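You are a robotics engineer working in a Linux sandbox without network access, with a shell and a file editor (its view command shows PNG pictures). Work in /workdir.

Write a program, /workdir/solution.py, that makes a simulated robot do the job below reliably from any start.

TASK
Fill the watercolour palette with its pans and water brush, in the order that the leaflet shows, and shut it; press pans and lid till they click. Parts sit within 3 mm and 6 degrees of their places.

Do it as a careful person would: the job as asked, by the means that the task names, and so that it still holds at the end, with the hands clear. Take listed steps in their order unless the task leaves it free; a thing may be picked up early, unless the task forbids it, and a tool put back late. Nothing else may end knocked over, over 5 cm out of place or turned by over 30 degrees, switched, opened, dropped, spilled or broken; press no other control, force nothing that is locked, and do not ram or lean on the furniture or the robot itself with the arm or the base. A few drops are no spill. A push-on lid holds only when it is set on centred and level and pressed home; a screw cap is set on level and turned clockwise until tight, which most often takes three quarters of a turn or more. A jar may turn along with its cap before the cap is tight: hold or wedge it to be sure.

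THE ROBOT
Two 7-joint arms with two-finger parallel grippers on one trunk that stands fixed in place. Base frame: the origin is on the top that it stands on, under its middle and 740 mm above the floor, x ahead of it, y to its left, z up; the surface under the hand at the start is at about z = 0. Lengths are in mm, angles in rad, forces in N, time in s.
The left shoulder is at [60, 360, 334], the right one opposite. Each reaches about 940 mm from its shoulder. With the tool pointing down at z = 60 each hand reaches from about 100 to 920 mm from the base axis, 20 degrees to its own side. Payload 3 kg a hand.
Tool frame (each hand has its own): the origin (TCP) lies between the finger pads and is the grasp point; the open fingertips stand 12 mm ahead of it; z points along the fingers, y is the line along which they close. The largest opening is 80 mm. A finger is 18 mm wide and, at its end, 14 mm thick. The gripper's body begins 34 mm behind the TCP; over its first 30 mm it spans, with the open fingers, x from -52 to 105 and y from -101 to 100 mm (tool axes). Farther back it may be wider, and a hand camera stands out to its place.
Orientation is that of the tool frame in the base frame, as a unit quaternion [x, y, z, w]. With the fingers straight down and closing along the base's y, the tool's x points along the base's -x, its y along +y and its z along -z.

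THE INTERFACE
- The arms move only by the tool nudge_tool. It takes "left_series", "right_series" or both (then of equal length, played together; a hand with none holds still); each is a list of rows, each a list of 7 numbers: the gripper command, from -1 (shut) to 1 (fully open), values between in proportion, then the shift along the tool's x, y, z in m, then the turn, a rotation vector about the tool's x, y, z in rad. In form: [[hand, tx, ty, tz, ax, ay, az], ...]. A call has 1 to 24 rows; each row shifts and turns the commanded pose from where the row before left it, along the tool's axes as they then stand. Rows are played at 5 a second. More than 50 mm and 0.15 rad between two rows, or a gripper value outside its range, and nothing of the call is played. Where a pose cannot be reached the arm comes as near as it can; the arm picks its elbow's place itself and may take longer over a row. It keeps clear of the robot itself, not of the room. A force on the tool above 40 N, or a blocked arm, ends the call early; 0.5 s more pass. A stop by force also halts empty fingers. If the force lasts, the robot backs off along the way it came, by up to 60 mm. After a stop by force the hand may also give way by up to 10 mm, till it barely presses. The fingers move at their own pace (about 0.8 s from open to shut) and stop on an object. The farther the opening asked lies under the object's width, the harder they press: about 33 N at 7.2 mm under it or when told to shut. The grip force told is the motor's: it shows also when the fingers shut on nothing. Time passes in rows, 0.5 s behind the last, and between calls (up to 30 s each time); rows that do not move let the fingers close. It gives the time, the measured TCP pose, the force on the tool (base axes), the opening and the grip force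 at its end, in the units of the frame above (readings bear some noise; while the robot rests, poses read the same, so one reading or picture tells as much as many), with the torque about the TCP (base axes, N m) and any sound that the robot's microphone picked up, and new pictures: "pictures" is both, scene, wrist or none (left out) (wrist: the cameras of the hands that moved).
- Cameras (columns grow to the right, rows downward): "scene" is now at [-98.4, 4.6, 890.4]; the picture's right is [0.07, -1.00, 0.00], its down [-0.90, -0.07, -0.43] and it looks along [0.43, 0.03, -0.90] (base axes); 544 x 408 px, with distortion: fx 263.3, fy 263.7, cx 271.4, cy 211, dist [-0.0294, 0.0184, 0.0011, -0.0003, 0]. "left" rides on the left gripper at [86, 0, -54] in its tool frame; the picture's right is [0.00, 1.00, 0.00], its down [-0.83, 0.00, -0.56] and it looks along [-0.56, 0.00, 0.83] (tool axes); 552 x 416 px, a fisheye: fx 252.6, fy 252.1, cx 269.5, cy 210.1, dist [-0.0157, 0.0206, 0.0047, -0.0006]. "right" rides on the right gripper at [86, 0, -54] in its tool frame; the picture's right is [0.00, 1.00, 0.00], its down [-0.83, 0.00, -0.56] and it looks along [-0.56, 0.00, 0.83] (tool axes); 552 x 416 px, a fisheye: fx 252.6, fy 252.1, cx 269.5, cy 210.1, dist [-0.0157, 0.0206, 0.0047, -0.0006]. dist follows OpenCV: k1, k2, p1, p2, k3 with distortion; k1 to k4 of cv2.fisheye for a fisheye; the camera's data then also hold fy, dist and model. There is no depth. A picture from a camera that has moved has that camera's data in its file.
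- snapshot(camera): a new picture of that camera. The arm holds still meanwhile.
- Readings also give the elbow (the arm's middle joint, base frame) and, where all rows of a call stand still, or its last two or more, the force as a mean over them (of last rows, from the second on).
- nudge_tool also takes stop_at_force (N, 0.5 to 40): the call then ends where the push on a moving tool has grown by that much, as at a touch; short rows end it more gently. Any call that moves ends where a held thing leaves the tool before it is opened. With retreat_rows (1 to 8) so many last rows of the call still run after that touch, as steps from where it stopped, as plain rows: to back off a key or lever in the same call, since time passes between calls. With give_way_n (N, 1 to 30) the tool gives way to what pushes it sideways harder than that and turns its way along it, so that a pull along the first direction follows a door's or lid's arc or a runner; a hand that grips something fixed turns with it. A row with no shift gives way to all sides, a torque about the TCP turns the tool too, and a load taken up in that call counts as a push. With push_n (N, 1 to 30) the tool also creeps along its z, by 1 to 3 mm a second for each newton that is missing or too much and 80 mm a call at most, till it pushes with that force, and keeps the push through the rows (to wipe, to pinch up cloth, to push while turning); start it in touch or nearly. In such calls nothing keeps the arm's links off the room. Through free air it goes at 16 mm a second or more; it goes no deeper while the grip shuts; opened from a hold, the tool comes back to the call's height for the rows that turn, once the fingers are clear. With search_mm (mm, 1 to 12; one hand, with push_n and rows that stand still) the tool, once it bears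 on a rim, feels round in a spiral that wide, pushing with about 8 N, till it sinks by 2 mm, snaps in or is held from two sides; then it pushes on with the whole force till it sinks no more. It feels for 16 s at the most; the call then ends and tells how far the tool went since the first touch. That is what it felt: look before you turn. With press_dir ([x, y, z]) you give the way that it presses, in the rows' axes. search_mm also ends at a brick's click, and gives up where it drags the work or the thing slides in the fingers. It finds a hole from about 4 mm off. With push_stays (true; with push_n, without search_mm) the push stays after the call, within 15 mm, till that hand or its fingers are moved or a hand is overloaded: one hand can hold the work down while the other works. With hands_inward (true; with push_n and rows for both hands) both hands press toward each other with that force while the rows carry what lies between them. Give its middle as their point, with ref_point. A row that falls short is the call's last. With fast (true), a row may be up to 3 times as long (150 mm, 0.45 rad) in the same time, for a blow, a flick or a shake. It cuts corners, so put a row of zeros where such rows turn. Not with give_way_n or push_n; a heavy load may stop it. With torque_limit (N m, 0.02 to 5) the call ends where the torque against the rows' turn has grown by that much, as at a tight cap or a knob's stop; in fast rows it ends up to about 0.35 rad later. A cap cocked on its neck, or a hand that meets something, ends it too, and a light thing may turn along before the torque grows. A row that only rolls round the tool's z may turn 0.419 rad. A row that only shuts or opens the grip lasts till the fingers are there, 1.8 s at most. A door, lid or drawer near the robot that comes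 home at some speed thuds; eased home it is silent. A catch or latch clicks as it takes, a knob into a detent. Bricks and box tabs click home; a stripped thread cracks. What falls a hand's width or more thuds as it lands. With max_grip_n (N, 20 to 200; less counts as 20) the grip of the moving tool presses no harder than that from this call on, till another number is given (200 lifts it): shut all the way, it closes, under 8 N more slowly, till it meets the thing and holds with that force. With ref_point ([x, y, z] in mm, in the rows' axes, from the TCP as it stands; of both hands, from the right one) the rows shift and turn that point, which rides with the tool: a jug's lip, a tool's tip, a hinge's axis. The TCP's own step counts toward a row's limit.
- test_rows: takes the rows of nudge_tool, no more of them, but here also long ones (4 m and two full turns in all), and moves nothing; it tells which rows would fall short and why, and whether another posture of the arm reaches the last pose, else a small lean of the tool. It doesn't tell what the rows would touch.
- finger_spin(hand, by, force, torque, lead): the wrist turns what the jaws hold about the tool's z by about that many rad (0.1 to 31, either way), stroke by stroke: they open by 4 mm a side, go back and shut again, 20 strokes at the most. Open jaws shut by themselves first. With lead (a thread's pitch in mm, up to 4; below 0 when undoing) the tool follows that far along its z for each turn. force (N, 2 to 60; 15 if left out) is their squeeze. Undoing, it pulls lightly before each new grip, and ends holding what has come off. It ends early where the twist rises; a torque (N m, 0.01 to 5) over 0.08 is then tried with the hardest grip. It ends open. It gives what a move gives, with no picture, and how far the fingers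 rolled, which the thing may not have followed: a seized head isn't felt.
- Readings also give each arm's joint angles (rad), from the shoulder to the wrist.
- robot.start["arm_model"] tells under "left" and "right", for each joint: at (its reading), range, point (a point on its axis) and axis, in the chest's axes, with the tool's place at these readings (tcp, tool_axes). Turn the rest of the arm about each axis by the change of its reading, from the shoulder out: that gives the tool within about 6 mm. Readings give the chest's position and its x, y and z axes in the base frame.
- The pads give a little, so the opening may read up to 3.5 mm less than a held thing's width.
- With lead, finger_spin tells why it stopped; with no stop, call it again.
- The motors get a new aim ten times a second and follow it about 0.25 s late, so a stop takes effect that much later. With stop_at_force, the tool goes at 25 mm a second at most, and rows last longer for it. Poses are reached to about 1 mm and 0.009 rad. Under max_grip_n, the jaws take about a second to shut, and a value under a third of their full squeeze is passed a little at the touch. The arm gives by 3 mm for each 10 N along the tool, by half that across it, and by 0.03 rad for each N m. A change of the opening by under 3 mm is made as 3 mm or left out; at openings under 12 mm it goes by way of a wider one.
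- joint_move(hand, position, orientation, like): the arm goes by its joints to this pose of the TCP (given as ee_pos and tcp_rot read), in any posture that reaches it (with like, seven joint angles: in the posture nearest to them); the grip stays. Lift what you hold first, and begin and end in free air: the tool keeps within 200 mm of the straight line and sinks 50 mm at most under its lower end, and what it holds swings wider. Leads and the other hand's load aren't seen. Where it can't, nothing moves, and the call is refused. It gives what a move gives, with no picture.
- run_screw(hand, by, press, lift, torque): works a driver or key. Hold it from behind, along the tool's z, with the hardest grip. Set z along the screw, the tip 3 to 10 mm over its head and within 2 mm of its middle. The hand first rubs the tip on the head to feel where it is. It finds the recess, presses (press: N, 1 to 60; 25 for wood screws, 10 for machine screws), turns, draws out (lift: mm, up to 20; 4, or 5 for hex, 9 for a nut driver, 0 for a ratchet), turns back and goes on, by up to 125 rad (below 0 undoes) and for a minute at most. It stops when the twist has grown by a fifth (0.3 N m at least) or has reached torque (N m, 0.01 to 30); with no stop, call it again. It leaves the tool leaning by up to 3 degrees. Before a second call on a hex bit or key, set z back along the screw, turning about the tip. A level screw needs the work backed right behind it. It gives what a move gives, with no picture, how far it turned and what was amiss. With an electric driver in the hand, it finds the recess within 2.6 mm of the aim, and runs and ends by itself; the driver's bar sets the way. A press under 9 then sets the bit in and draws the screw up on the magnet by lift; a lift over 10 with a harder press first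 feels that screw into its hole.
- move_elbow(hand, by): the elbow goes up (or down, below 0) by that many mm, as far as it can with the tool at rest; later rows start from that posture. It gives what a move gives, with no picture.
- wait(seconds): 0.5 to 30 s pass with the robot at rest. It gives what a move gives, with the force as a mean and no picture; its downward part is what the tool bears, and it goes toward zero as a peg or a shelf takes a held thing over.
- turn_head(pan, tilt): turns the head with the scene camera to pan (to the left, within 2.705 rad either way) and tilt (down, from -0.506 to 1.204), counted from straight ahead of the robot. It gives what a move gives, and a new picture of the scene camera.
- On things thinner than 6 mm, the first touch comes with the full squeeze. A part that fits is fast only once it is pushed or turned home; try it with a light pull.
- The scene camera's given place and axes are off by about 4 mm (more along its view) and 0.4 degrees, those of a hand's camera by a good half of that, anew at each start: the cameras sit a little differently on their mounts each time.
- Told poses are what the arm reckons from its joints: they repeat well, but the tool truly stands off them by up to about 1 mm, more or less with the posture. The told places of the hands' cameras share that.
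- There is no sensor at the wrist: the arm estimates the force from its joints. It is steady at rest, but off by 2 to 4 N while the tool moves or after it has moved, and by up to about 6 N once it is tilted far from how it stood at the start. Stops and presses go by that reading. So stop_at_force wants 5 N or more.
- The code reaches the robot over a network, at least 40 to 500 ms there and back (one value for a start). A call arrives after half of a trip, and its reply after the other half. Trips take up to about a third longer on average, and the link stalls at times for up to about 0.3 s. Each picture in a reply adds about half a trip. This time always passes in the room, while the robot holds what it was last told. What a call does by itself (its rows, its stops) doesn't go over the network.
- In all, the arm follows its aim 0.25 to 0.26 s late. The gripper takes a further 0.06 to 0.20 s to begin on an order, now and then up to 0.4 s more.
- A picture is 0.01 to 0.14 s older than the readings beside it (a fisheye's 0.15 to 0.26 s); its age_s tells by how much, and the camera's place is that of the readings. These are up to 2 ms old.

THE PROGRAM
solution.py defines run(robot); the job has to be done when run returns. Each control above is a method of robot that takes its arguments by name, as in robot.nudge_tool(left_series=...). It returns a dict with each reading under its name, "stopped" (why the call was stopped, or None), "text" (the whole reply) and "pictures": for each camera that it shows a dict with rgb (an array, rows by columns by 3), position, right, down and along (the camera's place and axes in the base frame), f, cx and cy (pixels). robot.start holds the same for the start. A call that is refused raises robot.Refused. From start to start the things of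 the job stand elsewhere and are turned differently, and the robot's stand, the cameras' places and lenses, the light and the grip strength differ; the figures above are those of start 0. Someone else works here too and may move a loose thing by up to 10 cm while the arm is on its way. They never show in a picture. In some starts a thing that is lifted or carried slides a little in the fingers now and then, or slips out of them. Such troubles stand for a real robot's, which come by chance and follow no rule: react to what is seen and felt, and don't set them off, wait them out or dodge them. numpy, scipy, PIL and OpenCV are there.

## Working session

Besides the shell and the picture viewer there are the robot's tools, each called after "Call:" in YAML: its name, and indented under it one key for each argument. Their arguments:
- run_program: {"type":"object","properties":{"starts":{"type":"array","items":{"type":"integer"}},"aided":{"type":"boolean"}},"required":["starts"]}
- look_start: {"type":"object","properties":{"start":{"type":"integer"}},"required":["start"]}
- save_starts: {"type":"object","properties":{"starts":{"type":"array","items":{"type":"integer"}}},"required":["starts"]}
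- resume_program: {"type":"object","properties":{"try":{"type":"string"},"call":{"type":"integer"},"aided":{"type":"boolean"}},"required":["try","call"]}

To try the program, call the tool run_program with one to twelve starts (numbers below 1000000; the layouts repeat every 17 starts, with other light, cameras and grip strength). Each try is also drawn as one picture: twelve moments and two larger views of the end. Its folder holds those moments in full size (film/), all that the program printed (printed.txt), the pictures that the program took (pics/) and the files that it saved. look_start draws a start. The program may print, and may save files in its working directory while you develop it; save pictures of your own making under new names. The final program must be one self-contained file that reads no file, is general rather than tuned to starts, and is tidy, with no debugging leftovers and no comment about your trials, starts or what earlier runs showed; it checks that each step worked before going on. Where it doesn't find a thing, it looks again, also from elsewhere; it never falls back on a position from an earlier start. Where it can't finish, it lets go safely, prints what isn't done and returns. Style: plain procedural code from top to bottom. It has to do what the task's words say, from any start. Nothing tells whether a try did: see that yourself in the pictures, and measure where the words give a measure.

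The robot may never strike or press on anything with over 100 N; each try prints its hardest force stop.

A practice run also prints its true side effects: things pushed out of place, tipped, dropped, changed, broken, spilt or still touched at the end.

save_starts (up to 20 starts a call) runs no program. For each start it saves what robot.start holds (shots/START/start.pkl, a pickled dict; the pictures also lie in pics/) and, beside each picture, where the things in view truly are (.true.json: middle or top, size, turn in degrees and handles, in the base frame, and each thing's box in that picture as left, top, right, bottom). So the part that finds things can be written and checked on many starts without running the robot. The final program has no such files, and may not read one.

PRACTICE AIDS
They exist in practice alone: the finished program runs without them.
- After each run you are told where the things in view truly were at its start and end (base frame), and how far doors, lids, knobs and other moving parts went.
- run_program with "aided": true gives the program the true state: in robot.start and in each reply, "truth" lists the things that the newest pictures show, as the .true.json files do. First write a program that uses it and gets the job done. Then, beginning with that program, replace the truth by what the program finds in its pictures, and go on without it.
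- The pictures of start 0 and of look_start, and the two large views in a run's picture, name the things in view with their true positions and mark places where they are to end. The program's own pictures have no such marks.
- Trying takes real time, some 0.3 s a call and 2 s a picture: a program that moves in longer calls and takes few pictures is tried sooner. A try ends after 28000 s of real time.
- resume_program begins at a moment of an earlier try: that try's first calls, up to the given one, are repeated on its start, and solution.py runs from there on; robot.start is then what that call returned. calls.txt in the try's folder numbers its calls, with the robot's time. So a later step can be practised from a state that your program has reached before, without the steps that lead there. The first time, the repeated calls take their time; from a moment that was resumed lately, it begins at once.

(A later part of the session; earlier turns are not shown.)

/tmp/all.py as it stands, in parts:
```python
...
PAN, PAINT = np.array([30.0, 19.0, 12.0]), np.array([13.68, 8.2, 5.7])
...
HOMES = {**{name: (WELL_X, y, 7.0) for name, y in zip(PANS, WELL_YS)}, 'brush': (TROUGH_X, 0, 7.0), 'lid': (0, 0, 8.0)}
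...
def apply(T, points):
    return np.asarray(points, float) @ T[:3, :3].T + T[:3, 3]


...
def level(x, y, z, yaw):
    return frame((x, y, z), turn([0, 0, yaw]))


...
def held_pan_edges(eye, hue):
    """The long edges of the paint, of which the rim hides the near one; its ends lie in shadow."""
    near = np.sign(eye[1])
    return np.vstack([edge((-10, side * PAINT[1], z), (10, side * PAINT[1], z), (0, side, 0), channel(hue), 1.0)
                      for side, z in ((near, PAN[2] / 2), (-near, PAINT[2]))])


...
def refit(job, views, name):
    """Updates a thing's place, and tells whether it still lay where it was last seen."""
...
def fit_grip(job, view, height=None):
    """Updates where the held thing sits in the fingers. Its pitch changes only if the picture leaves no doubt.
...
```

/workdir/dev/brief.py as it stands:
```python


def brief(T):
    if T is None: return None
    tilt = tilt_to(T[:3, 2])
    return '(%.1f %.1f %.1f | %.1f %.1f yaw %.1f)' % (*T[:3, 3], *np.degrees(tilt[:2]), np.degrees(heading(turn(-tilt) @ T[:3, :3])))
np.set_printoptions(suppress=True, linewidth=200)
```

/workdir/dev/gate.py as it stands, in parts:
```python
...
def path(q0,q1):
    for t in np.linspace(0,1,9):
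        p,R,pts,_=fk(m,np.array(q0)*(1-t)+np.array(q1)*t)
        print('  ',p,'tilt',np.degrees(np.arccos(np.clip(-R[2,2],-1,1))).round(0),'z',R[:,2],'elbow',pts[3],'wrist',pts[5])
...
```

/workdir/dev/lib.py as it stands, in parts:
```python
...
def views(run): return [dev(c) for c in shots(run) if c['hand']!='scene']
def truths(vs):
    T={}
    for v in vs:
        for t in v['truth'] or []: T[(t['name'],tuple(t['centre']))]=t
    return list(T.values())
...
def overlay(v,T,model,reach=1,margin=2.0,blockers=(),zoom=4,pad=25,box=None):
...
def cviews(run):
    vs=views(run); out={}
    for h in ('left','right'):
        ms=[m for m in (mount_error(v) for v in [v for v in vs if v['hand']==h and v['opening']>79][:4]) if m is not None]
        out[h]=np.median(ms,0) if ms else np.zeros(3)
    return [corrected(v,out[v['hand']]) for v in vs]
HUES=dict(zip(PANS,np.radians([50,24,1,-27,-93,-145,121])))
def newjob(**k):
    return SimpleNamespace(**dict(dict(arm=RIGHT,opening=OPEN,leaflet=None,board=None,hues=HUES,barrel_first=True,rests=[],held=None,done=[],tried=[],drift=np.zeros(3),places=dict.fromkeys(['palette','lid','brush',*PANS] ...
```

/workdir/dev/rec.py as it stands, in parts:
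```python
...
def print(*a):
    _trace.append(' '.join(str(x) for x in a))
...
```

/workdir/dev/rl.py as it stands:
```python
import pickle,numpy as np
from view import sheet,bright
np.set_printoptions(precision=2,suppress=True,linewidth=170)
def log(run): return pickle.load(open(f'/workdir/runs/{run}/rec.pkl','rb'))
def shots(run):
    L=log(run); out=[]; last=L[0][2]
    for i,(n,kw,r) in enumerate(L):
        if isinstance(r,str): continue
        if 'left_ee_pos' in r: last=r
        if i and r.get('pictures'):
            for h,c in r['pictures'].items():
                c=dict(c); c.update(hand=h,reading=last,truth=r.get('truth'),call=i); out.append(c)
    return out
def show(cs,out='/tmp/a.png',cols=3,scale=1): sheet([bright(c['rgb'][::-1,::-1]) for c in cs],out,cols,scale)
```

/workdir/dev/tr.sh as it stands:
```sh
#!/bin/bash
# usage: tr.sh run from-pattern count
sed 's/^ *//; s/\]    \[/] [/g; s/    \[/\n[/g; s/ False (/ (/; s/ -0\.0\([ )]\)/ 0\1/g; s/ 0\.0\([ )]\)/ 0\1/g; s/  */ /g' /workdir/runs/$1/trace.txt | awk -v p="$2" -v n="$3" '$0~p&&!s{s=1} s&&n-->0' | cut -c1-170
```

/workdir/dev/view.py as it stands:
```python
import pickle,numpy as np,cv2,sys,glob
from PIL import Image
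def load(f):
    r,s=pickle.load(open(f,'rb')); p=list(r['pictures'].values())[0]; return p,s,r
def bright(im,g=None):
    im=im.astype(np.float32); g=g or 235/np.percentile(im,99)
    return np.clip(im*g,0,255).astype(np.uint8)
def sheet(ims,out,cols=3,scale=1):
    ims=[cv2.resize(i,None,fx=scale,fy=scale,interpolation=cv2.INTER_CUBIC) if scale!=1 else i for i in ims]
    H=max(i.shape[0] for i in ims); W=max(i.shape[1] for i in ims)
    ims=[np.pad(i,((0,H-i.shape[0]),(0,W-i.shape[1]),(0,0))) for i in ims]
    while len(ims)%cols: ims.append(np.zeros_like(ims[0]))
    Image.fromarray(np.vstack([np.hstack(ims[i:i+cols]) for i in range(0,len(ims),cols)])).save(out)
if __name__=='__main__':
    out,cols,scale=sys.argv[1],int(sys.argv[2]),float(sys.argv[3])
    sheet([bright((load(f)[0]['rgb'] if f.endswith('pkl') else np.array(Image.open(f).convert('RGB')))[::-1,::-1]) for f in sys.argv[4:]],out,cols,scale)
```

```bash
cd /workdir/dev; ./tr.sh 014_start5 'plan' 110
```

```text
plan pan 1 R 2.48 [200.08 193.36 21.22 0.15 -0.15 -0.37] 34 None
[pic 7 call 28] refit pan 1 0.92 (203.7 193.9 9.8 | -1.3 -12.8 yaw 156.1)
[pic 8 call 30] refit pan 1 0.88 (204.4 194.6 10.0 | 2.4 -15.7 yaw 157.3)
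held pan 1 18.1 (-1.6 0 9.0 | 2.5 169.9 yaw 178.2)
down pan 1 0.7 [362.41 231.15 22.18 -0. 0.17 0. ] [pic 9 call 39] refit pan 1 0.43 True (360.3 229.9 11.9 | 0 0.0 yaw 0.5)
[pic 10 call 43]
mount left [-0.03106217 -1.50177466 -1.83963596] 0 0
plan pan 1 N 0.92 [360.3 229.92 22.9 0. 0. 1.58] 45 [264.49 465.47 30.31 0. -0. 1.57] [pic 11 call 51] refit pan 1 1.0 (362.5 232.5 12.0 | 0 0.0 yaw 0.6)
[pic 12 call 53] refit pan 1 0.88 (362.6 232.8 12.1 | 0 0.0 yaw 0.6)
held pan 1 29.2 (-0.7 0 11.3 | 0 -179.9 yaw -90.0)
[pic 13 call 57] grip pan 1 0.8 32 (0.0 0.9 0 | 0.2 0 yaw 0)
[pic 14 call 60] grip pan 1 0.92 37 (0.0 -0.1 0 | 0.1 0 yaw 0)
refit palette 0.78 (259.5 390.5 11.1 | 0.2 -0.1 yaw 0)
[pic 15 call 62] grip pan 1 0.88 35 (0.0 0 0.0 | 0.2 0 yaw 0)
refit palette 0.76 (259.1 391.0 11.0 | 0.3 -0.3 yaw -0.2)
sink (0, 0, 0) [-0.032 -0.105 2.501 -0.008 0.001 -0.002] [0.2, -0.8, 15.4] [pic 16 call 67] refit palette 0.8 (258.8 391.1 11.4 | 0.2 -0.1 yaw -0.1)
grip pan 1 1.0 40 (0.0 -0.8 1.1 | 0.1 0 yaw 0)
sink (0, 0, 0) [-0.365 0.112 3.381 0.005 0.001 0.005] [-2.4, -2.4, 13.5] [pic 17 call 72] refit palette 0.8 (258.8 391.3 11.4 | 0.1 -0.1 yaw -0.1)
grip pan 1 0.88 35 (0.0 -0.3 0.7 | -0.1 0 yaw 0)
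pan 1: pan 1 did not sink into its place; looking again
down pan 1 0.27 [281.42 550.46 22.48 0. -0. 1.57] [pic 18 call 80] refit pan 1 1.0 (280.4 549.7 12.0 | 0 -0.0 yaw 0.7)
[pic 19 call 88] [pic 20 call 91] [pic 21 call 94] refit palette 0.7 (256.9 391.0 11.6 | 0.3 0.1 yaw 0.2)
refit lid 0.66 (356.9 391.3 15.6 | 0.5 -2.4 yaw 0.4)
refit brush 0.82 (432.9 392.0 24.4 | 1.1 0 yaw 0.9)
refit pan 1 0 True (279.1 550.8 12.0 | 0 0 yaw -0.3)
refit pan 2 0.95 (197.3 555.4 6.0 | 0 0.0 yaw -67.2)
refit pan 3 1.0 (284.5 214.0 12.0 | 0 0 yaw 62.9)
refit pan 4 0.88 (445.0 513.1 12.1 | 0 0.0 yaw 57.6)
refit pan 5 0.88 (435.6 213.6 11.8 | 0 0.0 yaw -7.5)
refit pan 6 0.84 (457.6 573.7 12.0 | 0 0.0 yaw 80.3)
refit pan 7 0.72 (411.7 564.2 12.0 | 0 -0.0 yaw 139.6)
plan pan 1 N 0.93 [279.12 550.77 23. -0. 0. 4.71] 45 [264.44 465.97 29.95 0.01 0. 1.57] [pic 22 call 105] refit pan 1 1.0 (281.6 549.9 12.0 | 0 -0.0 yaw 0)
[pic 23 call 107] refit pan 1 0.97 (281.7 549.5 12.1 | 0 -0.0 yaw 0)
held pan 1 29.2 (0.4 0 11.4 | 0 179.9 yaw 90.0)
[pic 24 call 111] grip pan 1 1.0 40 (-0.0 -0.8 0 | 0.1 0 yaw 0)
[pic 25 call 115] grip pan 1 0.98 39 (0.0 -0.3 0 | -0.1 0 yaw 0)
refit palette 0.79 (258.9 390.6 11.4 | 0.1 -0.1 yaw 0)
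[pic 26 call 117] grip pan 1 0.85 34 (0.0 0.1 0 | -0.1 0 yaw 0)
refit palette 0.75 (260.0 391.5 12.3 | 0.2 -0.3 yaw -0.2)
sink (0, 0, 0) [-0.373 0.278 0.118 0.008 0.003 0.003] [-1.2, 0.4, -0.1] press [267.8, 464.9, 28.8] [1.5, 4.6, -4.4] True
pan 1: stopped in row 1 (left hand): the force on the tool passed its limit at 40 N (the readings are from after the stop); the commanded pose is now the measured one; lo
down pan 1 0.25 [281.46 550.35 24.42 0. -0. 1.57] [pic 27 call 130] refit pan 1 1.0 (280.9 549.2 12.0 | 0 0 yaw 179.0)
[pic 28 call 138] [pic 29 call 141] [pic 30 call 144] refit palette 0.67 (257.0 390.1 12.3 | 0.1 0 yaw 0.4)
refit lid 0.72 (357.0 391.2 15.6 | 0.5 -2.5 yaw 0.4)
refit brush 0.82 (432.3 391.5 25.1 | 1.5 0 yaw 1.2)
refit pan 1 0 True (279.3 549.7 12.0 | 0 0 yaw 1.3)
refit pan 2 0.91 (197.6 554.2 6.0 | 0 0 yaw -67.3)
refit pan 3 0.99 (284.6 214.2 12.0 | 0 0 yaw 63.0)
refit pan 4 0.84 (444.8 512.6 12.1 | 0 0 yaw 57.5)
refit pan 5 0.86 (435.5 213.9 11.9 | 0 0 yaw -5.4)
refit pan 6 0.83 (457.5 573.3 12.0 | 0 0.0 yaw 82.3)
refit pan 7 0.73 (411.3 564.2 12.0 | 0 0 yaw 137.4)
plan pan 1 N 1.42 [279.32 549.67 23.02 -0. 0. 4.74] 45 [264.37 465.08 30.41 0. 0. 1.58] [pic 31 call 155] refit pan 1 1.0 (281.1 549.3 12.0 | 0 0 yaw 0.1)
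[pic 32 call 157] refit pan 1 0.9 (281.7 548.9 12.1 | 0 -0.0 yaw -1.0)
held pan 1 29.2 (-0.3 0 10.9 | 0 -179.8 yaw 90.0)
[pic 33 call 161] grip pan 1 1.0 40 (0.0 -1.2 0 | 0 -0.0 yaw 0)
pan 1: stopped in row 20 (left hand): the held thing left the tool; the commanded pose is now the measured one; looking again
[pic 34 call 172] [pic 35 call 175] [pic 36 call 178] refit palette 0.49 (257.2 390.4 11.3 | 0.4 0.1 yaw 0.6)
refit lid 0.53 (357.5 391.3 14.8 | 0.4 -2.5 yaw 0.3)
refit brush 0.56 (432.7 392.0 24.2 | 1.5 0 yaw 1.0)
refit pan 1 0 True (262.0 507.5 12.0 | 0 0 yaw 25.0)
refit pan 2 0.89 (197.5 554.7 6.0 | 0 0 yaw -67.7)
refit pan 3 0.81 (284.4 214.3 12.0 | 0 0.0 yaw 62.9)
refit pan 4 0.69 (444.8 512.6 12.1 | 0 0 yaw 57.3)
refit pan 5 0.75 (435.5 213.4 11.7 | 0 0 yaw -8.6)
refit pan 6 0.67 (457.5 573.4 12.0 | 0 0 yaw 79.5)
refit pan 7 0.65 (411.4 564.0 12.0 | 0 0 yaw 138.0)
plan pan 1 N 3.79 [261.96 507.48 24.41 0.16 0.07 2.01] 39 None
[pic 37 call 187] refit pan 1 0.98 (264.1 507.6 12.0 | 0 0.0 yaw 24.7)
[pic 38 call 189] refit pan 1 0.9 (264.4 508.2 12.1 | 0 -0.0 yaw 25.0)
held pan 1 29.2 (2.2 0 12.8 | 0 -169.6 yaw -90.0)
down pan 1 0.37 [281.46 550.86 26.01 0.17 0. 1.58] [pic 39 call 198] refit pan 1 1.0 (281.1 549.7 12.0 | 0 0 yaw 0.6)
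plan pan 1 N 0.53 [281.13 549.73 22.98 -0. 0. 4.72] 45 [264.21 465.37 29.84 0.01 0. 1.58] [pic 40 call 204] refit pan 1 1.0 (280.5 549.7 12.0 | 0 0 yaw 0.7)
[pic 41 call 206] refit pan 1 0.92 (280.8 549.4 12.1 | 0 -0.0 yaw 1.4)
held pan 1 29.2 (-0.4 0 11.2 | 0 179.9 yaw 90.0)
[pic 42 call 210] grip pan 1 1.0 40 (-0.0 -0.8 0 | 0.1 0 yaw 0)
[pic 43 call 214] grip pan 1 0.9 36 (0.0 -0.1 0 | -0.1 0 yaw 0)
refit palette 0.81 (259.1 390.3 11.5 | 0.2 -0.2 yaw 0)
[pic 44 call 216] grip pan 1 0.88 35 (0.0 -0.1 0 | -0.2 0 yaw 0)
refit palette 0.74 (259.5 390.5 11.5 | 0.2 -0.3 yaw 0.1)
sink (0, 0, 0) [ 0.509 -0.493 1.923 -0.001 -0.001 0.006] [-2.1, -1.5, 0.4] press [267.5, 462.1, 28.8] [-1.4, -2.3, -0.4] False
pan 1: stopped in row 1 (left hand): the force on the tool passed its limit at 40 N (the readings are from after the stop); the commanded pose is now the measured one; lo
down pan 1 0.26 [281.46 549.45 24.22 0. -0. 1.57] [pic 45 call 229] refit pan 1 0.27 True (280.7 546.8 12.0 | 0 -0.0 yaw 1.7)
[pic 46 call 237] [pic 47 call 240] [pic 48 call 243] refit palette 0.66 (256.8 390.0 12.0 | 0.2 0.1 yaw 0.5)
refit lid 0.72 (357.4 391.1 15.1 | 0.4 -2.5 yaw 0.3)
refit brush 0.75 (432.4 391.3 25.1 | 1.2 0 yaw 0.8)
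refit pan 1 0 True (279.4 547.0 12.0 | 0 0 yaw 2.8)
refit pan 2 0.89 (197.5 554.9 6.0 | 0 0 yaw -68.0)
refit pan 3 0.97 (284.5 214.1 12.1 | 0 0 yaw 62.8)
refit pan 4 0.86 (444.9 512.5 12.1 | 0 0 yaw 59.2)
refit pan 5 0.88 (436.0 213.5 11.8 | 0 0.0 yaw -5.3)
refit pan 6 0.83 (457.4 573.2 12.0 | 0 0.0 yaw 79.8)
refit pan 7 0.73 (411.6 563.8 12.0 | 0 0 yaw 138.7)
plan pan 1 N 0.92 [279.37 546.98 23.02 -0. 0. 1.62] 45 [263.94 465.06 30.15 0. 0. 1.58] [pic 49 call 253] refit pan 1 1.0 (281.5 546.8 12.0 | 0 0.0 yaw 2.2)
[pic 50 call 255] refit pan 1 0.9 (282.7 546.9 12.0 | 0 0.0 yaw 1.9)
held pan 1 29.2 (1.0 0 10.3 | 0 -179.7 yaw -90.0)
[pic 51 call 259] grip pan 1 0.92 37 (0.0 0.6 0 | 0.1 0 yaw 0)
[pic 52 call 262] grip pan 1 0.9 36 (0.0 0 0.0 | 0.1 0 yaw 0)
refit palette 0.8 (258.9 390.3 10.7 | 0.1 -0.1 yaw 0.4)
[pic 53 call 264] grip pan 1 0.88 35 (0.0 0.1 0 | 0.1 0 yaw 0)
refit palette 0.76 (259.2 390.1 11.9 | 0.2 -0.2 yaw 0.1)
sink (0, 0, 0) [ 0.148 -0.711 2.11 -0.003 0.003 -0.003] [0.6, -0.4, 8.7] press [267.6, 463.8, 30.1] [0.9, -1.1, 20.1] False
press [267.4, 464.1, 29.6] [-0.4, -1.9, 24.6] False
pan 1: stopped in row 1 (left hand): the force on the tool passed its limit at 40 N (the readings are from after the stop); the commanded pose is now the measured one; lo
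down pan 1 0.25 [281.46 551.21 23.32 0. -0. 1.57] [pic 54 call 278] refit pan 1 0.94 (281.3 548.2 12.0 | 0 -0.0 yaw 0.2)
[pic 55 call 286] [pic 56 call 289] [pic 57 call 292] refit palette 0.66 (256.7 390.0 12.0 | 0 0.0 yaw 0.5)
refit lid 0.73 (357.1 391.1 15.4 | 0.5 -2.5 yaw 0.4)
refit brush 0.79 (432.4 391.5 24.6 | 1.2 0 yaw 0.7)
refit pan 1 0 True (279.6 548.8 12.0 | 0 0 yaw 0.6)
refit pan 2 0.89 (197.7 554.3 6.0 | 0 0 yaw -68.0)
```

```bash
cd /workdir/dev; cat > calls.py <<'E'
import sys; from rl import *
from scipy.spatial.transform import Rotation
L=log(sys.argv[1]); a,b=int(sys.argv[2]),int(sys.argv[3])
for i in range(a,b):
    n,kw,r=L[i]
    if isinstance(r,str): print(i,n,'REFUSED',r[:150]); continue
    if n=='nudge_tool':
        h='left' if 'left_series' in kw else 'right'; rows=np.array(kw[h+'_series'])
        print(i,h[0],len(rows),'g%.0f'%((rows[-1,0]+1)*40),(rows[:,1:4].sum(0)*1000).round(1),{k:v for k,v in kw.items() if 'series' not in k} or '','->',r[h+'_ee_pos'],'F',r[h+'_force'],'w',r[h+'_gripper_width'],'j',np.round(r[h+'_joint angles'],2).tolist() if len(sys.argv)>4 else '',(r['stopped'] or '')[:90],'SNAP' if 'snap' in r['text'] else '')
    else: print(i,n, r['text'][:200] if n=='test_rows' and 'short' in r['text'] else '')
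E
python calls.py 014_start5 116 126 j; python calls.py 014_start5 216 226 j;  python calls.py 014_start5 264 274 j; python - <<'E'
import sys; sys.path.insert(0,'/workdir/dev')
from rl import *
L=log('014_start5')
for i in (122,123,124): print(i,L[i][2]['text'])
E
```

```text
116 l 1 g0 [ 0.4 -3.9 19.2] {'stop_at_force': 15} -> [266.8, 463.4, 39.0] F [0.4, -0.5, -0.6] w 29.2 j [-1.12, 0.32, 0.96, 2.98, 1.47, -0.27, -0.08]  
117 snapshot 
118 l 1 g0 [-1.1 -1.5  1.9] {'stop_at_force': 15} -> [268.6, 465.0, 37.2] F [0.0, -0.7, 0.0] w 29.2 j [-1.13, 0.33, 0.96, 2.98, 1.44, -0.27, -0.07]  
119 l 1 g0 [ 0.5  0.3 -0.4]  -> [268.6, 465.0, 37.2] F [0.7, -0.7, 0.5] w 29.2 j [-1.13, 0.34, 0.96, 2.98, 1.44, -0.27, -0.06]  
120 l 1 g0 [0.5 0.3 1.3]  -> [268.6, 463.9, 36.7] F [-0.2, -0.8, -1.4] w 29.2 j [-1.15, 0.35, 0.97, 2.98, 1.41, -0.28, -0.04]  
121 l 1 g0 [-0.6  0.4  5.9]  -> [267.9, 464.8, 30.2] F [-1.2, 0.4, -0.1] w 29.2 j [-1.18, 0.42, 0.98, 3.0, 1.28, -0.37, 0.05]  
122 l 1 g0 [0.  0.  2.5]  -> [267.8, 464.9, 28.8] F [1.5, 4.6, -4.4] w 29.2 j [-1.19, 0.43, 0.98, 3.0, 1.28, -0.38, 0.06]  SNAP
123 l 1 g0 [-0.  -0.  -2.8]  -> [268.1, 465.0, 30.4] F [1.4, -1.7, 4.4] w 29.2 j [-1.18, 0.42, 0.98, 3.0, 1.29, -0.37, 0.05] stopped in row 1 (left hand): the force on the tool passed its limit at 40 N (the readings 
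124 l 1 g0 [ -0.2  -0.1 -26.2]  -> [267.8, 464.5, 54.4] F [-1.1, 0.0, 0.5] w 29.2 j [-1.21, 0.31, 1.04, 2.88, 1.88, -0.29, -0.51]  
125 test_rows 
216 snapshot 
217 l 1 g0 [ 0.2 -0.2  2.9] {'stop_at_force': 15} -> [267.4, 462.8, 36.2] F [-0.3, -0.3, 1.1] w 29.2 j [-1.18, 0.37, 1.0, 2.99, 1.4, -0.31, -0.03]  
218 l 1 g0 [ 0.2  0.  -0.7]  -> [267.5, 462.8, 36.1] F [-0.3, -0.2, 0.9] w 29.2 j [-1.18, 0.37, 1.0, 2.99, 1.4, -0.31, -0.03]  
219 l 1 g0 [0.2 0.1 0.9]  -> [267.5, 462.8, 36.1] F [-0.4, -0.2, 1.1] w 29.2 j [-1.18, 0.37, 1.0, 2.99, 1.4, -0.31, -0.03]  
220 l 1 g0 [0.2 0.1 6. ]  -> [267.9, 462.1, 31.3] F [-2.1, -1.5, 0.4] w 29.2 j [-1.2, 0.42, 1.0, 2.99, 1.33, -0.35, 0.03]  
221 l 1 g0 [-0.   0.   2.5]  -> [267.5, 462.1, 28.8] F [-1.4, -2.3, -0.4] w 29.6 j [-1.2, 0.44, 1.0, 2.99, 1.3, -0.38, 0.04]  
222 l 1 g0 [-0.   0.   2.5]  -> [267.0, 461.8, 28.6] F [-2.4, -1.9, -1.5] w 29.2 j [-1.19, 0.44, 0.99, 2.99, 1.32, -0.37, 0.03] stopped in row 1 (left hand): the force on the tool passed its limit at 40 N (the readings 
223 l 1 g0 [  0.1   0.  -28. ]  -> [266.9, 461.9, 28.7] F [0.0, -3.1, -0.6] w 29.2 j [-1.2, 0.44, 0.99, 2.99, 1.31, -0.37, 0.04] stopped in row 1 (left hand): the force on the tool passed its limit at 40 N (the readings 
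224 test_rows 
225 l 5 g0 [-85.8 -15.6  -5.3]  -> [282.5, 548.5, 33.9] F [0.1, -2.0, 1.0] w 29.2 j [-1.31, 0.49, 0.84, 2.66, 1.92, -0.39, -0.91]  
264 snapshot 
265 l 1 g0 [ 0.  -0.4  2.1] {'stop_at_force': 15} -> [268.2, 464.7, 35.7] F [-0.2, -0.1, 1.0] w 29.2 j [-0.49, 0.24, 0.38, 2.9, 1.83, -0.09, -0.39]  
266 l 1 g0 [ 0.4  0.7 -0.7]  -> [266.9, 464.2, 35.9] F [-0.8, 0.2, 0.7] w 29.2 j [-0.4, 0.24, 0.28, 2.88, 1.93, -0.07, -0.48]  
267 l 1 g0 [-0.1 -0.5  1.2]  -> [267.1, 464.2, 34.9] F [-0.6, -0.4, 0.4] w 29.2 j [-0.38, 0.24, 0.26, 2.87, 1.95, -0.07, -0.5]  
268 l 1 g0 [-0.1 -0.3  5.3]  -> [267.6, 463.6, 31.0] F [0.6, -0.4, 8.7] w 29.2 j [-0.37, 0.26, 0.25, 2.86, 1.95, -0.07, -0.51]  
269 l 1 g0 [ 0.  -0.   2.5]  -> [267.6, 463.8, 30.1] F [0.9, -1.1, 20.1] w 29.2 j [-0.34, 0.26, 0.22, 2.86, 1.97, -0.06, -0.53]  
270 l 1 g0 [ 0.  -0.   2.5]  -> [267.4, 464.1, 29.6] F [-0.4, -1.9, 24.6] w 29.2 j [-0.31, 0.27, 0.19, 2.85, 2.0, -0.06, -0.56]  
271 l 1 g0 [ 0.  -0.   2.5]  -> [266.8, 464.5, 28.4] F [-1.5, -0.9, 7.0] w 29.2 j [-0.3, 0.27, 0.17, 2.85, 2.01, -0.05, -0.57] stopped in row 1 (left hand): the force on the tool passed its limit at 40 N (the readings 
272 l 1 g0 [ -0.1  -0.  -27.4]  -> [267.2, 464.2, 55.5] F [-0.3, -1.2, 1.3] w 29.2 j [-0.92, 0.26, 0.69, 2.78, 2.33, -0.23, -1.01]  
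273 test_rows 
122 t: 151.0
left_ee_pos: [267.8, 464.9, 28.8]
left_tcp_rot: [-0.707, 0.707, 0.001, 0.004]
left_force: [1.5, 4.6, -4.4]
left_torque: [0.22, 0.13, -0.41]
left_gripper_width: 29.2
left_grasp_force: 28.8
left_joint angles: [-1.187, 0.431, 0.976, 2.997, 1.278, -0.377, 0.056]
left_elbow: [189.2, 495.9, 602.2]
right_ee_pos: [400.4, -250.3, 280.5]
right_tcp_rot: [-0.003, 1.0, 0.0, -0.002]
right_force: [-1.2, 0.1, 0.1]
right_torque: [0.01, -0.11, -0.09]
right_gripper_width: 79.9
right_grasp_force: 0.1
right_joint angles: [0.48, -0.536, -0.171, 2.731, -0.106, 0.946, 0.391]
right_elbow: [-14.2, -415.0, 646.9]
left joints allow a turn about the tool's z of: [3.84, -2.094]
chest position: [0.1, 0.2, 334.0]
chest axes: [[1.0, 0.0, -0.0001], [0.0, 1.0, -0.0004], [0.0001, 0.0004, 1.0]]
head pan, tilt: [0.538, 1.056]
heard: snap
123 t: 151.8
left_ee_pos: [268.1, 465.0, 30.4]
left_tcp_rot: [-0.706, 0.708, 0.001, 0.005]
left_force: [1.4, -1.7, 4.4]
left_torque: [0.06, 0.19, -0.19]
left_gripper_width: 29.2
left_grasp_force: 29.1
left_joint angles: [-1.182, 0.421, 0.976, 2.997, 1.286, -0.367, 0.051]
left_elbow: [187.9, 491.9, 603.9]
right_ee_pos: [400.3, -250.4, 280.2]
right_tcp_rot: [-0.003, 1.0, 0.0, -0.002]
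right_force: [-0.4, 0.2, 0.1]
right_torque: [0.0, -0.07, -0.02]
right_gripper_width: 79.9
right_grasp_force: 0.0
right_joint angles: [0.48, -0.534, -0.171, 2.731, -0.106, 0.946, 0.391]
right_elbow: [-14.2, -415.0, 646.9]
left joints allow a turn about the tool's z of: [3.84, -2.094]
chest position: [-0.0, -0.2, 334.0]
chest axes: [[1.0, 0.0, 0.0003], [0.0, 1.0, 0.0009], [-0.0003, -0.0009, 1.0]]
head pan, tilt: [0.538, 1.056]
heard: pop
stops so far: 1, the hardest at 40 N
stopped in row 1 (left hand): the force on the tool passed its limit at 40 N (the readings are from after the stop); the commanded pose is now the measured one
124 t: 152.9
left_ee_pos: [267.8, 464.5, 54.4]
left_tcp_rot: [-0.707, 0.707, 0.002, 0.003]
left_force: [-1.1, 0.0, 0.5]
left_torque: [0.04, 0.05, -0.3]
left_gripper_width: 29.2
left_grasp_force: 29.4
left_joint angles: [-1.21, 0.314, 1.045, 2.885, 1.88, -0.291, -0.508]
left_elbow: [175.0, 463.0, 621.9]
right_ee_pos: [400.4, -250.5, 280.4]
right_tcp_rot: [-0.003, 1.0, 0.0, -0.002]
right_force: [-0.3, -0.4, -0.3]
right_torque: [0.1, -0.02, -0.01]
right_gripper_width: 79.9
right_grasp_force: 0.1
right_joint angles: [0.48, -0.536, -0.171, 2.731, -0.106, 0.946, 0.391]
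right_elbow: [-14.2, -415.0, 646.9]
left joints allow a turn about the tool's z of: [3.316, -3.665]
chest position: [0.1, 0.1, 334.0]
chest axes: [[1.0, 0.0, 0.0], [0.0, 1.0, 0.0], [0.0, 0.0, 1.0]]
head pan, tilt: [0.538, 1.056]
stops so far: 1, the hardest at 40 N
```

```bash
cd /workdir/dev; python - <<'E'
from rl import *
import re,collections
for run in ['014_start5']:
    L=log(run)
    for i,(n,kw,r) in enumerate(L):
        if not isinstance(r,str):
            m=re.findall(r'heard: .*',r.get('text',''))
            if m or r.get('stopped'): print(i,m,(r.get('stopped') or '')[:70], r.get('left_ee_pos'))
print(L[0][2]['arm_model']['left'])
E
cat kin.py | head -60
```

```text
36 [] stopped in row 1 (right hand): the force on the tool changed by as muc [250.1, 720.0, 279.8]
122 ['heard: snap']  [267.8, 464.9, 28.8]
123 ['heard: pop'] stopped in row 1 (left hand): the force on the tool passed its limit a [268.1, 465.0, 30.4]
163 [] stopped in row 20 (left hand): the held thing left the tool; the comma [269.1, 488.3, 57.3]
222 [] stopped in row 1 (left hand): the force on the tool passed its limit a [267.0, 461.8, 28.6]
223 [] stopped in row 1 (left hand): the force on the tool passed its limit a [266.9, 461.9, 28.7]
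271 [] stopped in row 1 (left hand): the force on the tool passed its limit a [266.8, 464.5, 28.4]
275 [] stopped in row 1 (left hand): the force on the tool changed by as much [282.2, 549.9, 24.1]
345 [] stopped in row 1 (left hand): the force on the tool passed its limit a [267.9, 463.6, 28.6]
409 [] stopped in row 1 (left hand): the force on the tool changed by as much [281.7, 550.2, 26.2]
434 [] stopped in row 1 (left hand): the force on the tool passed its limit a [267.8, 462.0, 28.8]
435 [] stopped in row 1 (left hand): the force on the tool passed its limit a [267.0, 461.6, 28.7]
480 ['heard: snap']  [267.6, 463.7, 30.6]
498 [] stopped in row 2 (left hand): the held thing left the tool; the comman [197.1, 550.0, 62.4]
499 [] stopped in row 1 (left hand): the held thing left the tool; the comman [197.2, 549.9, 70.6]
{'at': [-0.34575, -0.6833, 0.02723, 2.80125, 0.02112, 1.02276, -0.33371], 'range': [[-2.86234, 2.86234], [-1.72788, 1.72788], [-2.86234, 2.86234], [0.10472, 3.03687], [-2.86234, 2.86234], [-0.57596, 3.12414], [-3.64774, 2.07694]], 'point': [[60.0, 360.0, 0.0], [60.0, 360.0, 0.0], [-127.7, 292.4, 245.1], [-66.8, 311.9, 297.2], [284.0, 432.3, 167.8], [284.0, 432.3, 167.8], [367.2, 461.2, 60.9]], 'axis': [[0.0, 0.0, -1.0], [-0.3389, 0.9408, 0.0], [0.594, 0.214, -0.7755], [-0.3188, 0.9477, 0.0172], [-0.8065, -0.2808, 0.5203], [-0.3292, 0.9442, -0.0007], [-0.001, 0.0004, 1.0]], 'slides': [False, False, False, False, False, False, False], 'tcp': [367.3, 461.2, -39.1], 'tool_axes': [[-1.0, -0.0018, -0.001], [-0.0018, 1.0, -0.0004], [0.001, -0.0004, -1.0]]}
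import numpy as np
from scipy.spatial.transform import Rotation as Rot
def rod(a,t):
    K=np.array([[0,-a[2],a[1]],[a[2],0,-a[0]],[-a[1],a[0],0]])
    return np.eye(3)+np.sin(t)*K+(1-np.cos(t))*K@K
def fk(m,q):
    R=np.eye(3); t=np.array([0,0,334.]); pts=[]; axs=[]
    for i in range(7):
        a=np.array(m['axis'][i]); a=a/np.linalg.norm(a); p=np.array(m['point'][i])
        pts.append(R@p+t); axs.append(R@a)
        Ri=rod(a,q[i]-m['at'][i]); t=t+R@(p-Ri@p); R=R@Ri
    return R@np.array(m['tcp'])+t,R@np.array(m['tool_axes']).T,np.array(pts),np.array(axs)
def ik(m,p,R,q,it=80):
    q=np.array(q,float); lo,hi=np.array(m['range']).T
    for _ in range(it):
        c,C,pts,axs=fk(m,q)
        e=np.r_[(p-c)/300,Rot.from_matrix(R@C.T).as_rotvec()]
        if np.linalg.norm(e)<1e-4: break
        J=np.vstack([np.cross(axs,c-pts).T/300,axs.T])
        free=np.ones(7)
        for k in range(2):
            Jf=J*free; dq=Jf.T@np.linalg.solve(Jf@Jf.T+1e-3*np.eye(6),e)
            free=free*~(((q>=hi-1e-6)&(dq>0))|((q<=lo+1e-6)&(dq<0)))
        dq*=min(1,0.3/np.abs(dq).max()); q=np.clip(q+dq,lo,hi)
    return q,np.linalg.norm(e)
```

```bash
cd /workdir/dev; python - <<'E'
from lib import *
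vs=views('014_start5')
print([ (t['name'],t['centre']) for t in truths(vs[:3])])
for i in (14,15,16,17,25,26,43,44,52,53):
    v=vs[i]; r=v['reading']
    for t in v['truth']:
        if 'yellow' in t['name'] or 'pan 1' in t['name'] or t['name']=='pan_1' or ('pan' in t['name'] and t['centre'][2]>17): print(i,v['call'],t['name'],t['centre'],{k:t[k] for k in t if k in('turn','tilt','turn_deg')},'ee',r['left_ee_pos'],'cam tool',v['tool'][:3,3].round(1))
print(vs[14]['truth'][0])
E
./tr.sh 014_start5 'pic 57' 200 | grep -v '^refit \(pan [3-7]\|lid\|brush\)' | tail -n +4 | grep 'sink\|press\|looking\|DONE\|pan 2' | tail -32
```

```text
[('water brush', [436.0, 390.0, 24.0]), ('watercolour pan', [206.0, 193.0, 10.0]), ('watercolour pan', [203.0, 552.0, 9.0]), ('watercolour pan', [287.0, 213.0, 12.0]), ('watercolour pan', [449.0, 511.0, 12.0]), ('watercolour pan', [439.0, 212.0, 12.0]), ('watercolour pan', [462.0, 572.0, 12.0]), ('watercolour pan', [415.0, 562.0, 12.0]), ('palette lid', [360.0, 390.0, 16.0]), ('yellow t-shirt', [310.0, -48.0, 18.0]), ('pocket palette leaflet', [600.0, 311.0, 133.0]), ('watercolour palette', [260.0, 390.0, 11.0]), ('small board', [340.0, 390.0, 12.0]), ('folded teal t-shirt', [350.0, -383.0, 31.0]), ('folded teal t-shirt', [358.0, -378.0, 10.0])]
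14 60 watercolour pan [265.0, 463.0, 46.0] {'tilt': 0} ee [264.8, 463.3, 56.6] cam tool [264.4 464.6  57.2]
14 60 yellow t-shirt [310.0, -48.0, 18.0] {} ee [264.8, 463.3, 56.6] cam tool [264.4 464.6  57.2]
15 62 watercolour pan [269.0, 462.0, 29.0] {'tilt': 0} ee [268.2, 462.6, 39.0] cam tool [267.5 463.7  39.6]
15 62 yellow t-shirt [310.0, -48.0, 18.0] {} ee [268.2, 462.6, 39.0] cam tool [267.5 463.7  39.6]
16 67 watercolour pan [268.0, 463.0, 22.0] {'tilt': 1} ee [267.7, 463.2, 31.5] cam tool [267.1 464.4  32.5]
16 67 yellow t-shirt [310.0, -48.0, 18.0] {} ee [267.7, 463.2, 31.5] cam tool [267.1 464.4  32.5]
17 72 watercolour pan [267.0, 463.0, 22.0] {'tilt': 3} ee [266.9, 464.2, 31.1] cam tool [266.3 465.4  31.8]
17 72 yellow t-shirt [310.0, -48.0, 18.0] {} ee [266.9, 464.2, 31.1] cam tool [266.3 465.4  31.8]
25 115 watercolour pan [264.0, 464.0, 48.0] {'tilt': 0} ee [263.6, 464.2, 58.5] cam tool [262.8 465.3  59.2]
25 115 yellow t-shirt [310.0, -48.0, 18.0] {} ee [263.6, 464.2, 58.5] cam tool [262.8 465.3  59.2]
26 117 watercolour pan [267.0, 463.0, 28.0] {'tilt': 0} ee [266.8, 463.4, 39.0] cam tool [266.4 464.7  40. ]
26 117 yellow t-shirt [310.0, -48.0, 18.0] {} ee [266.8, 463.4, 39.0] cam tool [266.4 464.7  40. ]
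43 214 watercolour pan [265.0, 464.0, 46.0] {'tilt': 0} ee [264.7, 464.0, 56.8] cam tool [264.  465.   57.5]
43 214 yellow t-shirt [310.0, -48.0, 18.0] {} ee [264.7, 464.0, 56.8] cam tool [264.  465.   57.5]
44 216 watercolour pan [268.0, 463.0, 29.0] {'tilt': 0} ee [267.2, 462.8, 39.3] cam tool [266.9 464.2  39.9]
44 216 yellow t-shirt [310.0, -48.0, 18.0] {} ee [267.2, 462.8, 39.3] cam tool [266.9 464.2  39.9]
52 262 watercolour pan [264.0, 463.0, 47.0] {'tilt': 0} ee [263.2, 464.1, 56.7] cam tool [262.9 465.7  57.5]
52 262 yellow t-shirt [310.0, -48.0, 18.0] {} ee [263.2, 464.1, 56.7] cam tool [262.9 465.7  57.5]
53 264 watercolour pan [267.0, 462.0, 29.0] {'tilt': 1} ee [267.1, 464.3, 38.0] cam tool [266.4 465.4  38.6]
53 264 yellow t-shirt [310.0, -48.0, 18.0] {} ee [267.1, 464.3, 38.0] cam tool [266.4 465.4  38.6]
{'name': 'water brush', 'centre': [436.0, 390.0, 24.0], 'size': [12.0, 12.0, 166.0], 'yaw': -180.0, 'tilt': 90, 'foot_top_z': [17.0, 31.0]}
refit pan 2 0 False None
[pic 102 call 517] refit pan 2 0 False None
[pic 103 call 523] refit pan 2 0 False None
[pic 104 call 528] refit pan 2 0 False None
[pic 105 call 533] refit pan 2 0 False None
[pic 106 call 536] refit pan 2 0 False None
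[pic 107 call 541] refit pan 2 0 False None
[pic 108 call 545] refit pan 2 0 False None
[pic 109 call 549] refit pan 2 0 False None
[pic 110 call 555] refit pan 2 0 False None
[pic 111 call 558] refit pan 2 0 False None
[pic 112 call 562] refit pan 2 0 False None
[pic 113 call 565] refit pan 2 0 False None
[pic 114 call 568] refit pan 2 0 False None
[pic 115 call 573] refit pan 2 0 False None
[pic 116 call 577] refit pan 2 0 False None
[pic 117 call 582] refit pan 2 0 False None
[pic 118 call 587] refit pan 2 0 False None
[pic 119 call 590] refit pan 2 0 False None
[pic 120 call 594] refit pan 2 0 False None
[pic 121 call 597] refit pan 2 0 False None
[pic 122 call 601] refit pan 2 0 False None
[pic 123 call 604] refit pan 2 0 False None
[pic 124 call 607] refit pan 2 0 False None
[pic 125 call 610] refit pan 2 0 False None
[pic 126 call 616] refit pan 2 0 False None
[pic 127 call 619] refit pan 2 0 False None
[pic 128 call 623] refit pan 2 0 False None
[pic 129 call 631] refit pan 2 0 False None
[pic 130 call 634] refit pan 2 0 False None
Stopped: pan 2 could not be brought home
Not done: pan 2, pan 3, pan 4, pan 5, pan 6, pan 7, brush, lid
```

```bash
cd /workdir/dev; cat > t9.py <<'E'
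from lib import *
import sys
run=sys.argv[1]; vs=cviews(run); ims=[]
for i in map(int,sys.argv[2:]):
    v=vs[i]; job=newjob(); job.board=level(340,390,3,0)
    tp=[t for t in truths(vs) if t['name']=='watercolour palette'][0]
    job.places['palette']=level(*tp['centre'],0)
    t=[t for t in v['truth'] if 'pan' in t['name'] and t['centre'][2]>17 and np.linalg.norm(np.array(t['centre'])-v['tool'][:3,3])<20][0]
    job.held='pan 1'; job.grip=np.linalg.inv(v['tool'])@level(*(v['tool'][:2,3]),t['centre'][2]+0.6,0)
    fit_grip(job,v); refit(job,[v],'palette')
    P=job.places['palette']; T=v['tool']@job.grip
    print(i,'est pan-well',apply(np.linalg.inv(P),T[:3,3])-HOMES['pan 1'],'true',np.array(t['centre'])-tp['centre']-HOMES['pan 1'])
    ims.append(overlay(v,T,lambda e:held_pan_edges(e,HUES['pan 1']),margin=0,zoom=5,box=(620,620)))
    ims.append(overlay(v,P,palette_edges,zoom=3,box=(620,620),blockers=[(T,PAN)]))
sheet(ims,'/tmp/a.png',2)
E
python t9.py 014_start5 15 16
```

```text
   grip pan 1 0.9 36 (0.0 -0.2 0.0 | 0.1 0.0 yaw -0.0)
   refit palette 0.76 False (259.0 391.0 10.9 | 0.3 -0.3 yaw -0.2)
15 est pan-well [ 0.49 -2.39 11.29] true [ 1.2 -3.  11. ]
   grip pan 1 0.98 39 (0.0 0.3 0.0 | 0.0 0.0 yaw -0.0)
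   refit palette 0.8 False (258.8 391.0 11.4 | 0.2 -0.1 yaw -0.1)
16 est pan-well [ 0.43 -1.3   4.04] true [ 0.2 -2.   4. ]
```

View /tmp/a.png

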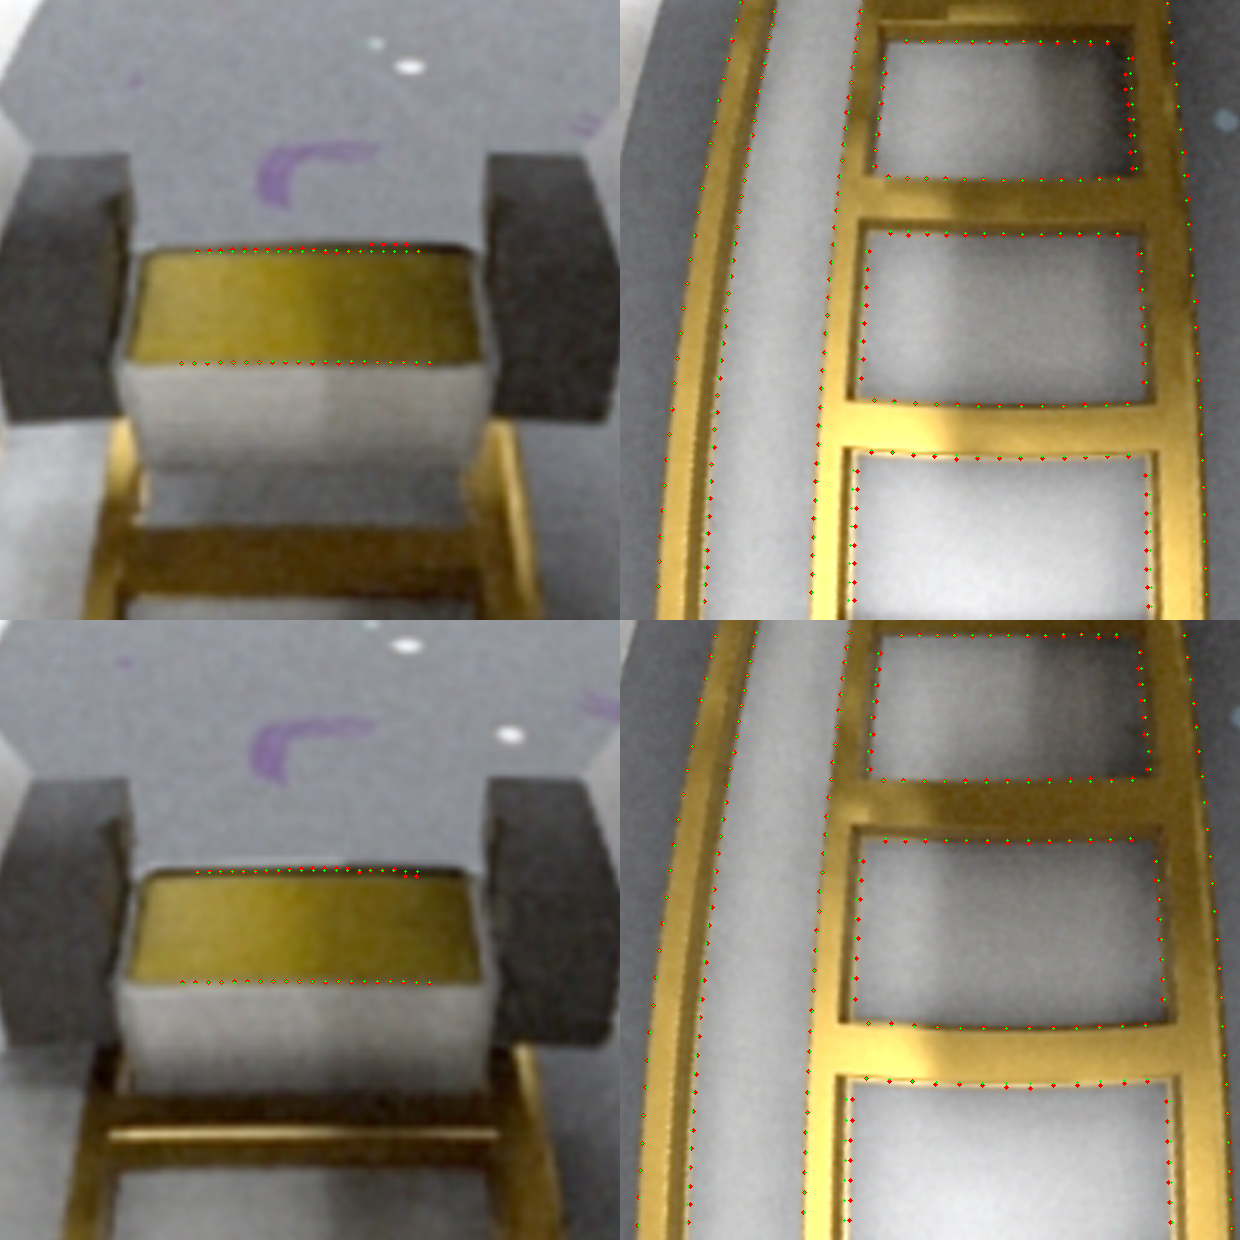

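```bash
cd /workdir/dev; cat > t10.py <<'E'
from rl import *
import sys,re
from scipy.spatial.transform import Rotation
for run in sys.argv[1:]:
    L=log(run); tr=open(f'/workdir/runs/{run}/trace.txt').read()
    out=[]
    for m in re.finditer(r'\[pic (\d+) call (\d+)\] +grip (pan \d)[^\n]*\n +refit palette[^\n]*\n +sink \(0, 0, 0\) \[([^\]]*)\]',tr):
        c=int(m[2]); r=L[c][2]; h=L[c][1]['camera']; k=int(m[3][-1])-1
        ee0=np.array(L[c-1][2][h+'_ee_pos']); ee1=np.array(L[c+4][2][h+'_ee_pos'])
        R=Rotation.from_quat(L[c-1][2][h+'_tcp_rot']).as_matrix()
        pal=[t for t in r['truth'] if t['name']=='watercolour palette']
        pan=[t for t in r['truth'] if t['name']=='watercolour pan' and np.linalg.norm(t['centre']-ee0)<18]
        if not pal or not pan: continue
        well=np.array(pal[0]['centre'])+[7.8,75-25*k,7]
        off=np.array(pan[0]['centre'])+ee1-ee0-well
        s=np.array(m[4].split(),float)
        e=off-s[:3]
        out.append((off[0],off[1]*np.sign(R[1,0]),e[0],e[1]*np.sign(R[1,0]),s[2],pan[0]['centre'][2]-ee0[2]))
    out=np.array(out)
    if len(out): print(run,h,'true x',out[:,0].round(1),'\n    toward cam',out[:,1].round(1),'\n    est err mean x %.2f cam %.2f'%(out[:,2].mean(),out[:,3].mean()),'gap',out[:,4].round(1),'grip z %.1f'%out[:,5].mean())
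E
python t10.py 013_start0 013_start3 014_start{1,2,4,5,6,7}
```

```text
013_start0 right true x [-0.   0.3  0.4  0.6  0.5  0.1 -0.4] 
    toward cam [-0.3  0.  -0.3  0.1 -0.3 -0.3 -0.8] 
    est err mean x 0.39 cam -0.23 gap [1.7 1.2 1.5 2.  1.7 2.2 1.9] grip z -11.2
013_start3 left true x [0.4 1.  1.1 0.6 0.2 0.7 1.4] 
    toward cam [-0.2 -0.3 -0.6  0.8 -1.  -0.4 -0.8] 
    est err mean x 0.65 cam -0.41 gap [1.9 1.7 1.6 2.  2.1 1.6 1.4] grip z -11.2
014_start1 right true x [-0.5 -0.1  0.1  0.4  0.9 -0.   0.3] 
    toward cam [ 0.8 -0.   0.  -0.2  0.7  1.   0.3] 
    est err mean x -0.17 cam 0.37 gap [1.8 0.3 1.6 1.3 2.  1.4 2.3] grip z -11.2
014_start2 right true x [-0.2  0.1  0.3  1.1  0.9  1.4 -0.3] 
    toward cam [-0.  -0.   0.1  0.1  0.1  0.4  0.5] 
    est err mean x 0.45 cam 0.26 gap [1.3 1.5 1.4 1.5 1.5 2.  1.3] grip z -10.9
014_start4 right true x [ 0.5  0.  -0.5 -0.4 -0.6 -0.3  1.   0.9] 
    toward cam [ 1.7 -0.6 -0.6 -0.4  2.9 -0.7  0.3 -0.3] 
    est err mean x 0.00 cam 0.40 gap [2.5 1.9 2.1 1.5 2.9 1.8 0.7 2.4] grip z -11.0
014_start5 left true x [ 0.7  0.3  0.9 -0.3 -0.6  0.4 -0.2  0.4] 
    toward cam [2.4 0.6 1.7 2.7 1.6 2.5 2.6 0.2] 
    est err mean x 0.16 cam 1.61 gap [2.5 0.1 1.9 2.1 2.8 2.4 2.1 1.7] grip z -10.7
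014_start6 right true x [-0.4 -0.2 -0.7  0.5  0.6 -0.5] 
    toward cam [-0.5  0.1 -0.2 -0.5 -1.  -0.8] 
    est err mean x -0.06 cam -0.68 gap [2.2 2.  2.4 2.2 2.3 2.3] grip z -11.1
014_start7 right true x [ 0.4 -0.4 -0.5  0.2  0.3  0.1  0.6] 
    toward cam [-0.9  1.7 -0.5  0.3  0.3 -1.6  0.2] 
    est err mean x 0.10 cam -0.03 gap [2.2 0.6 1.8 1.1 2.1 1.9 2.3] grip z -11.8
```

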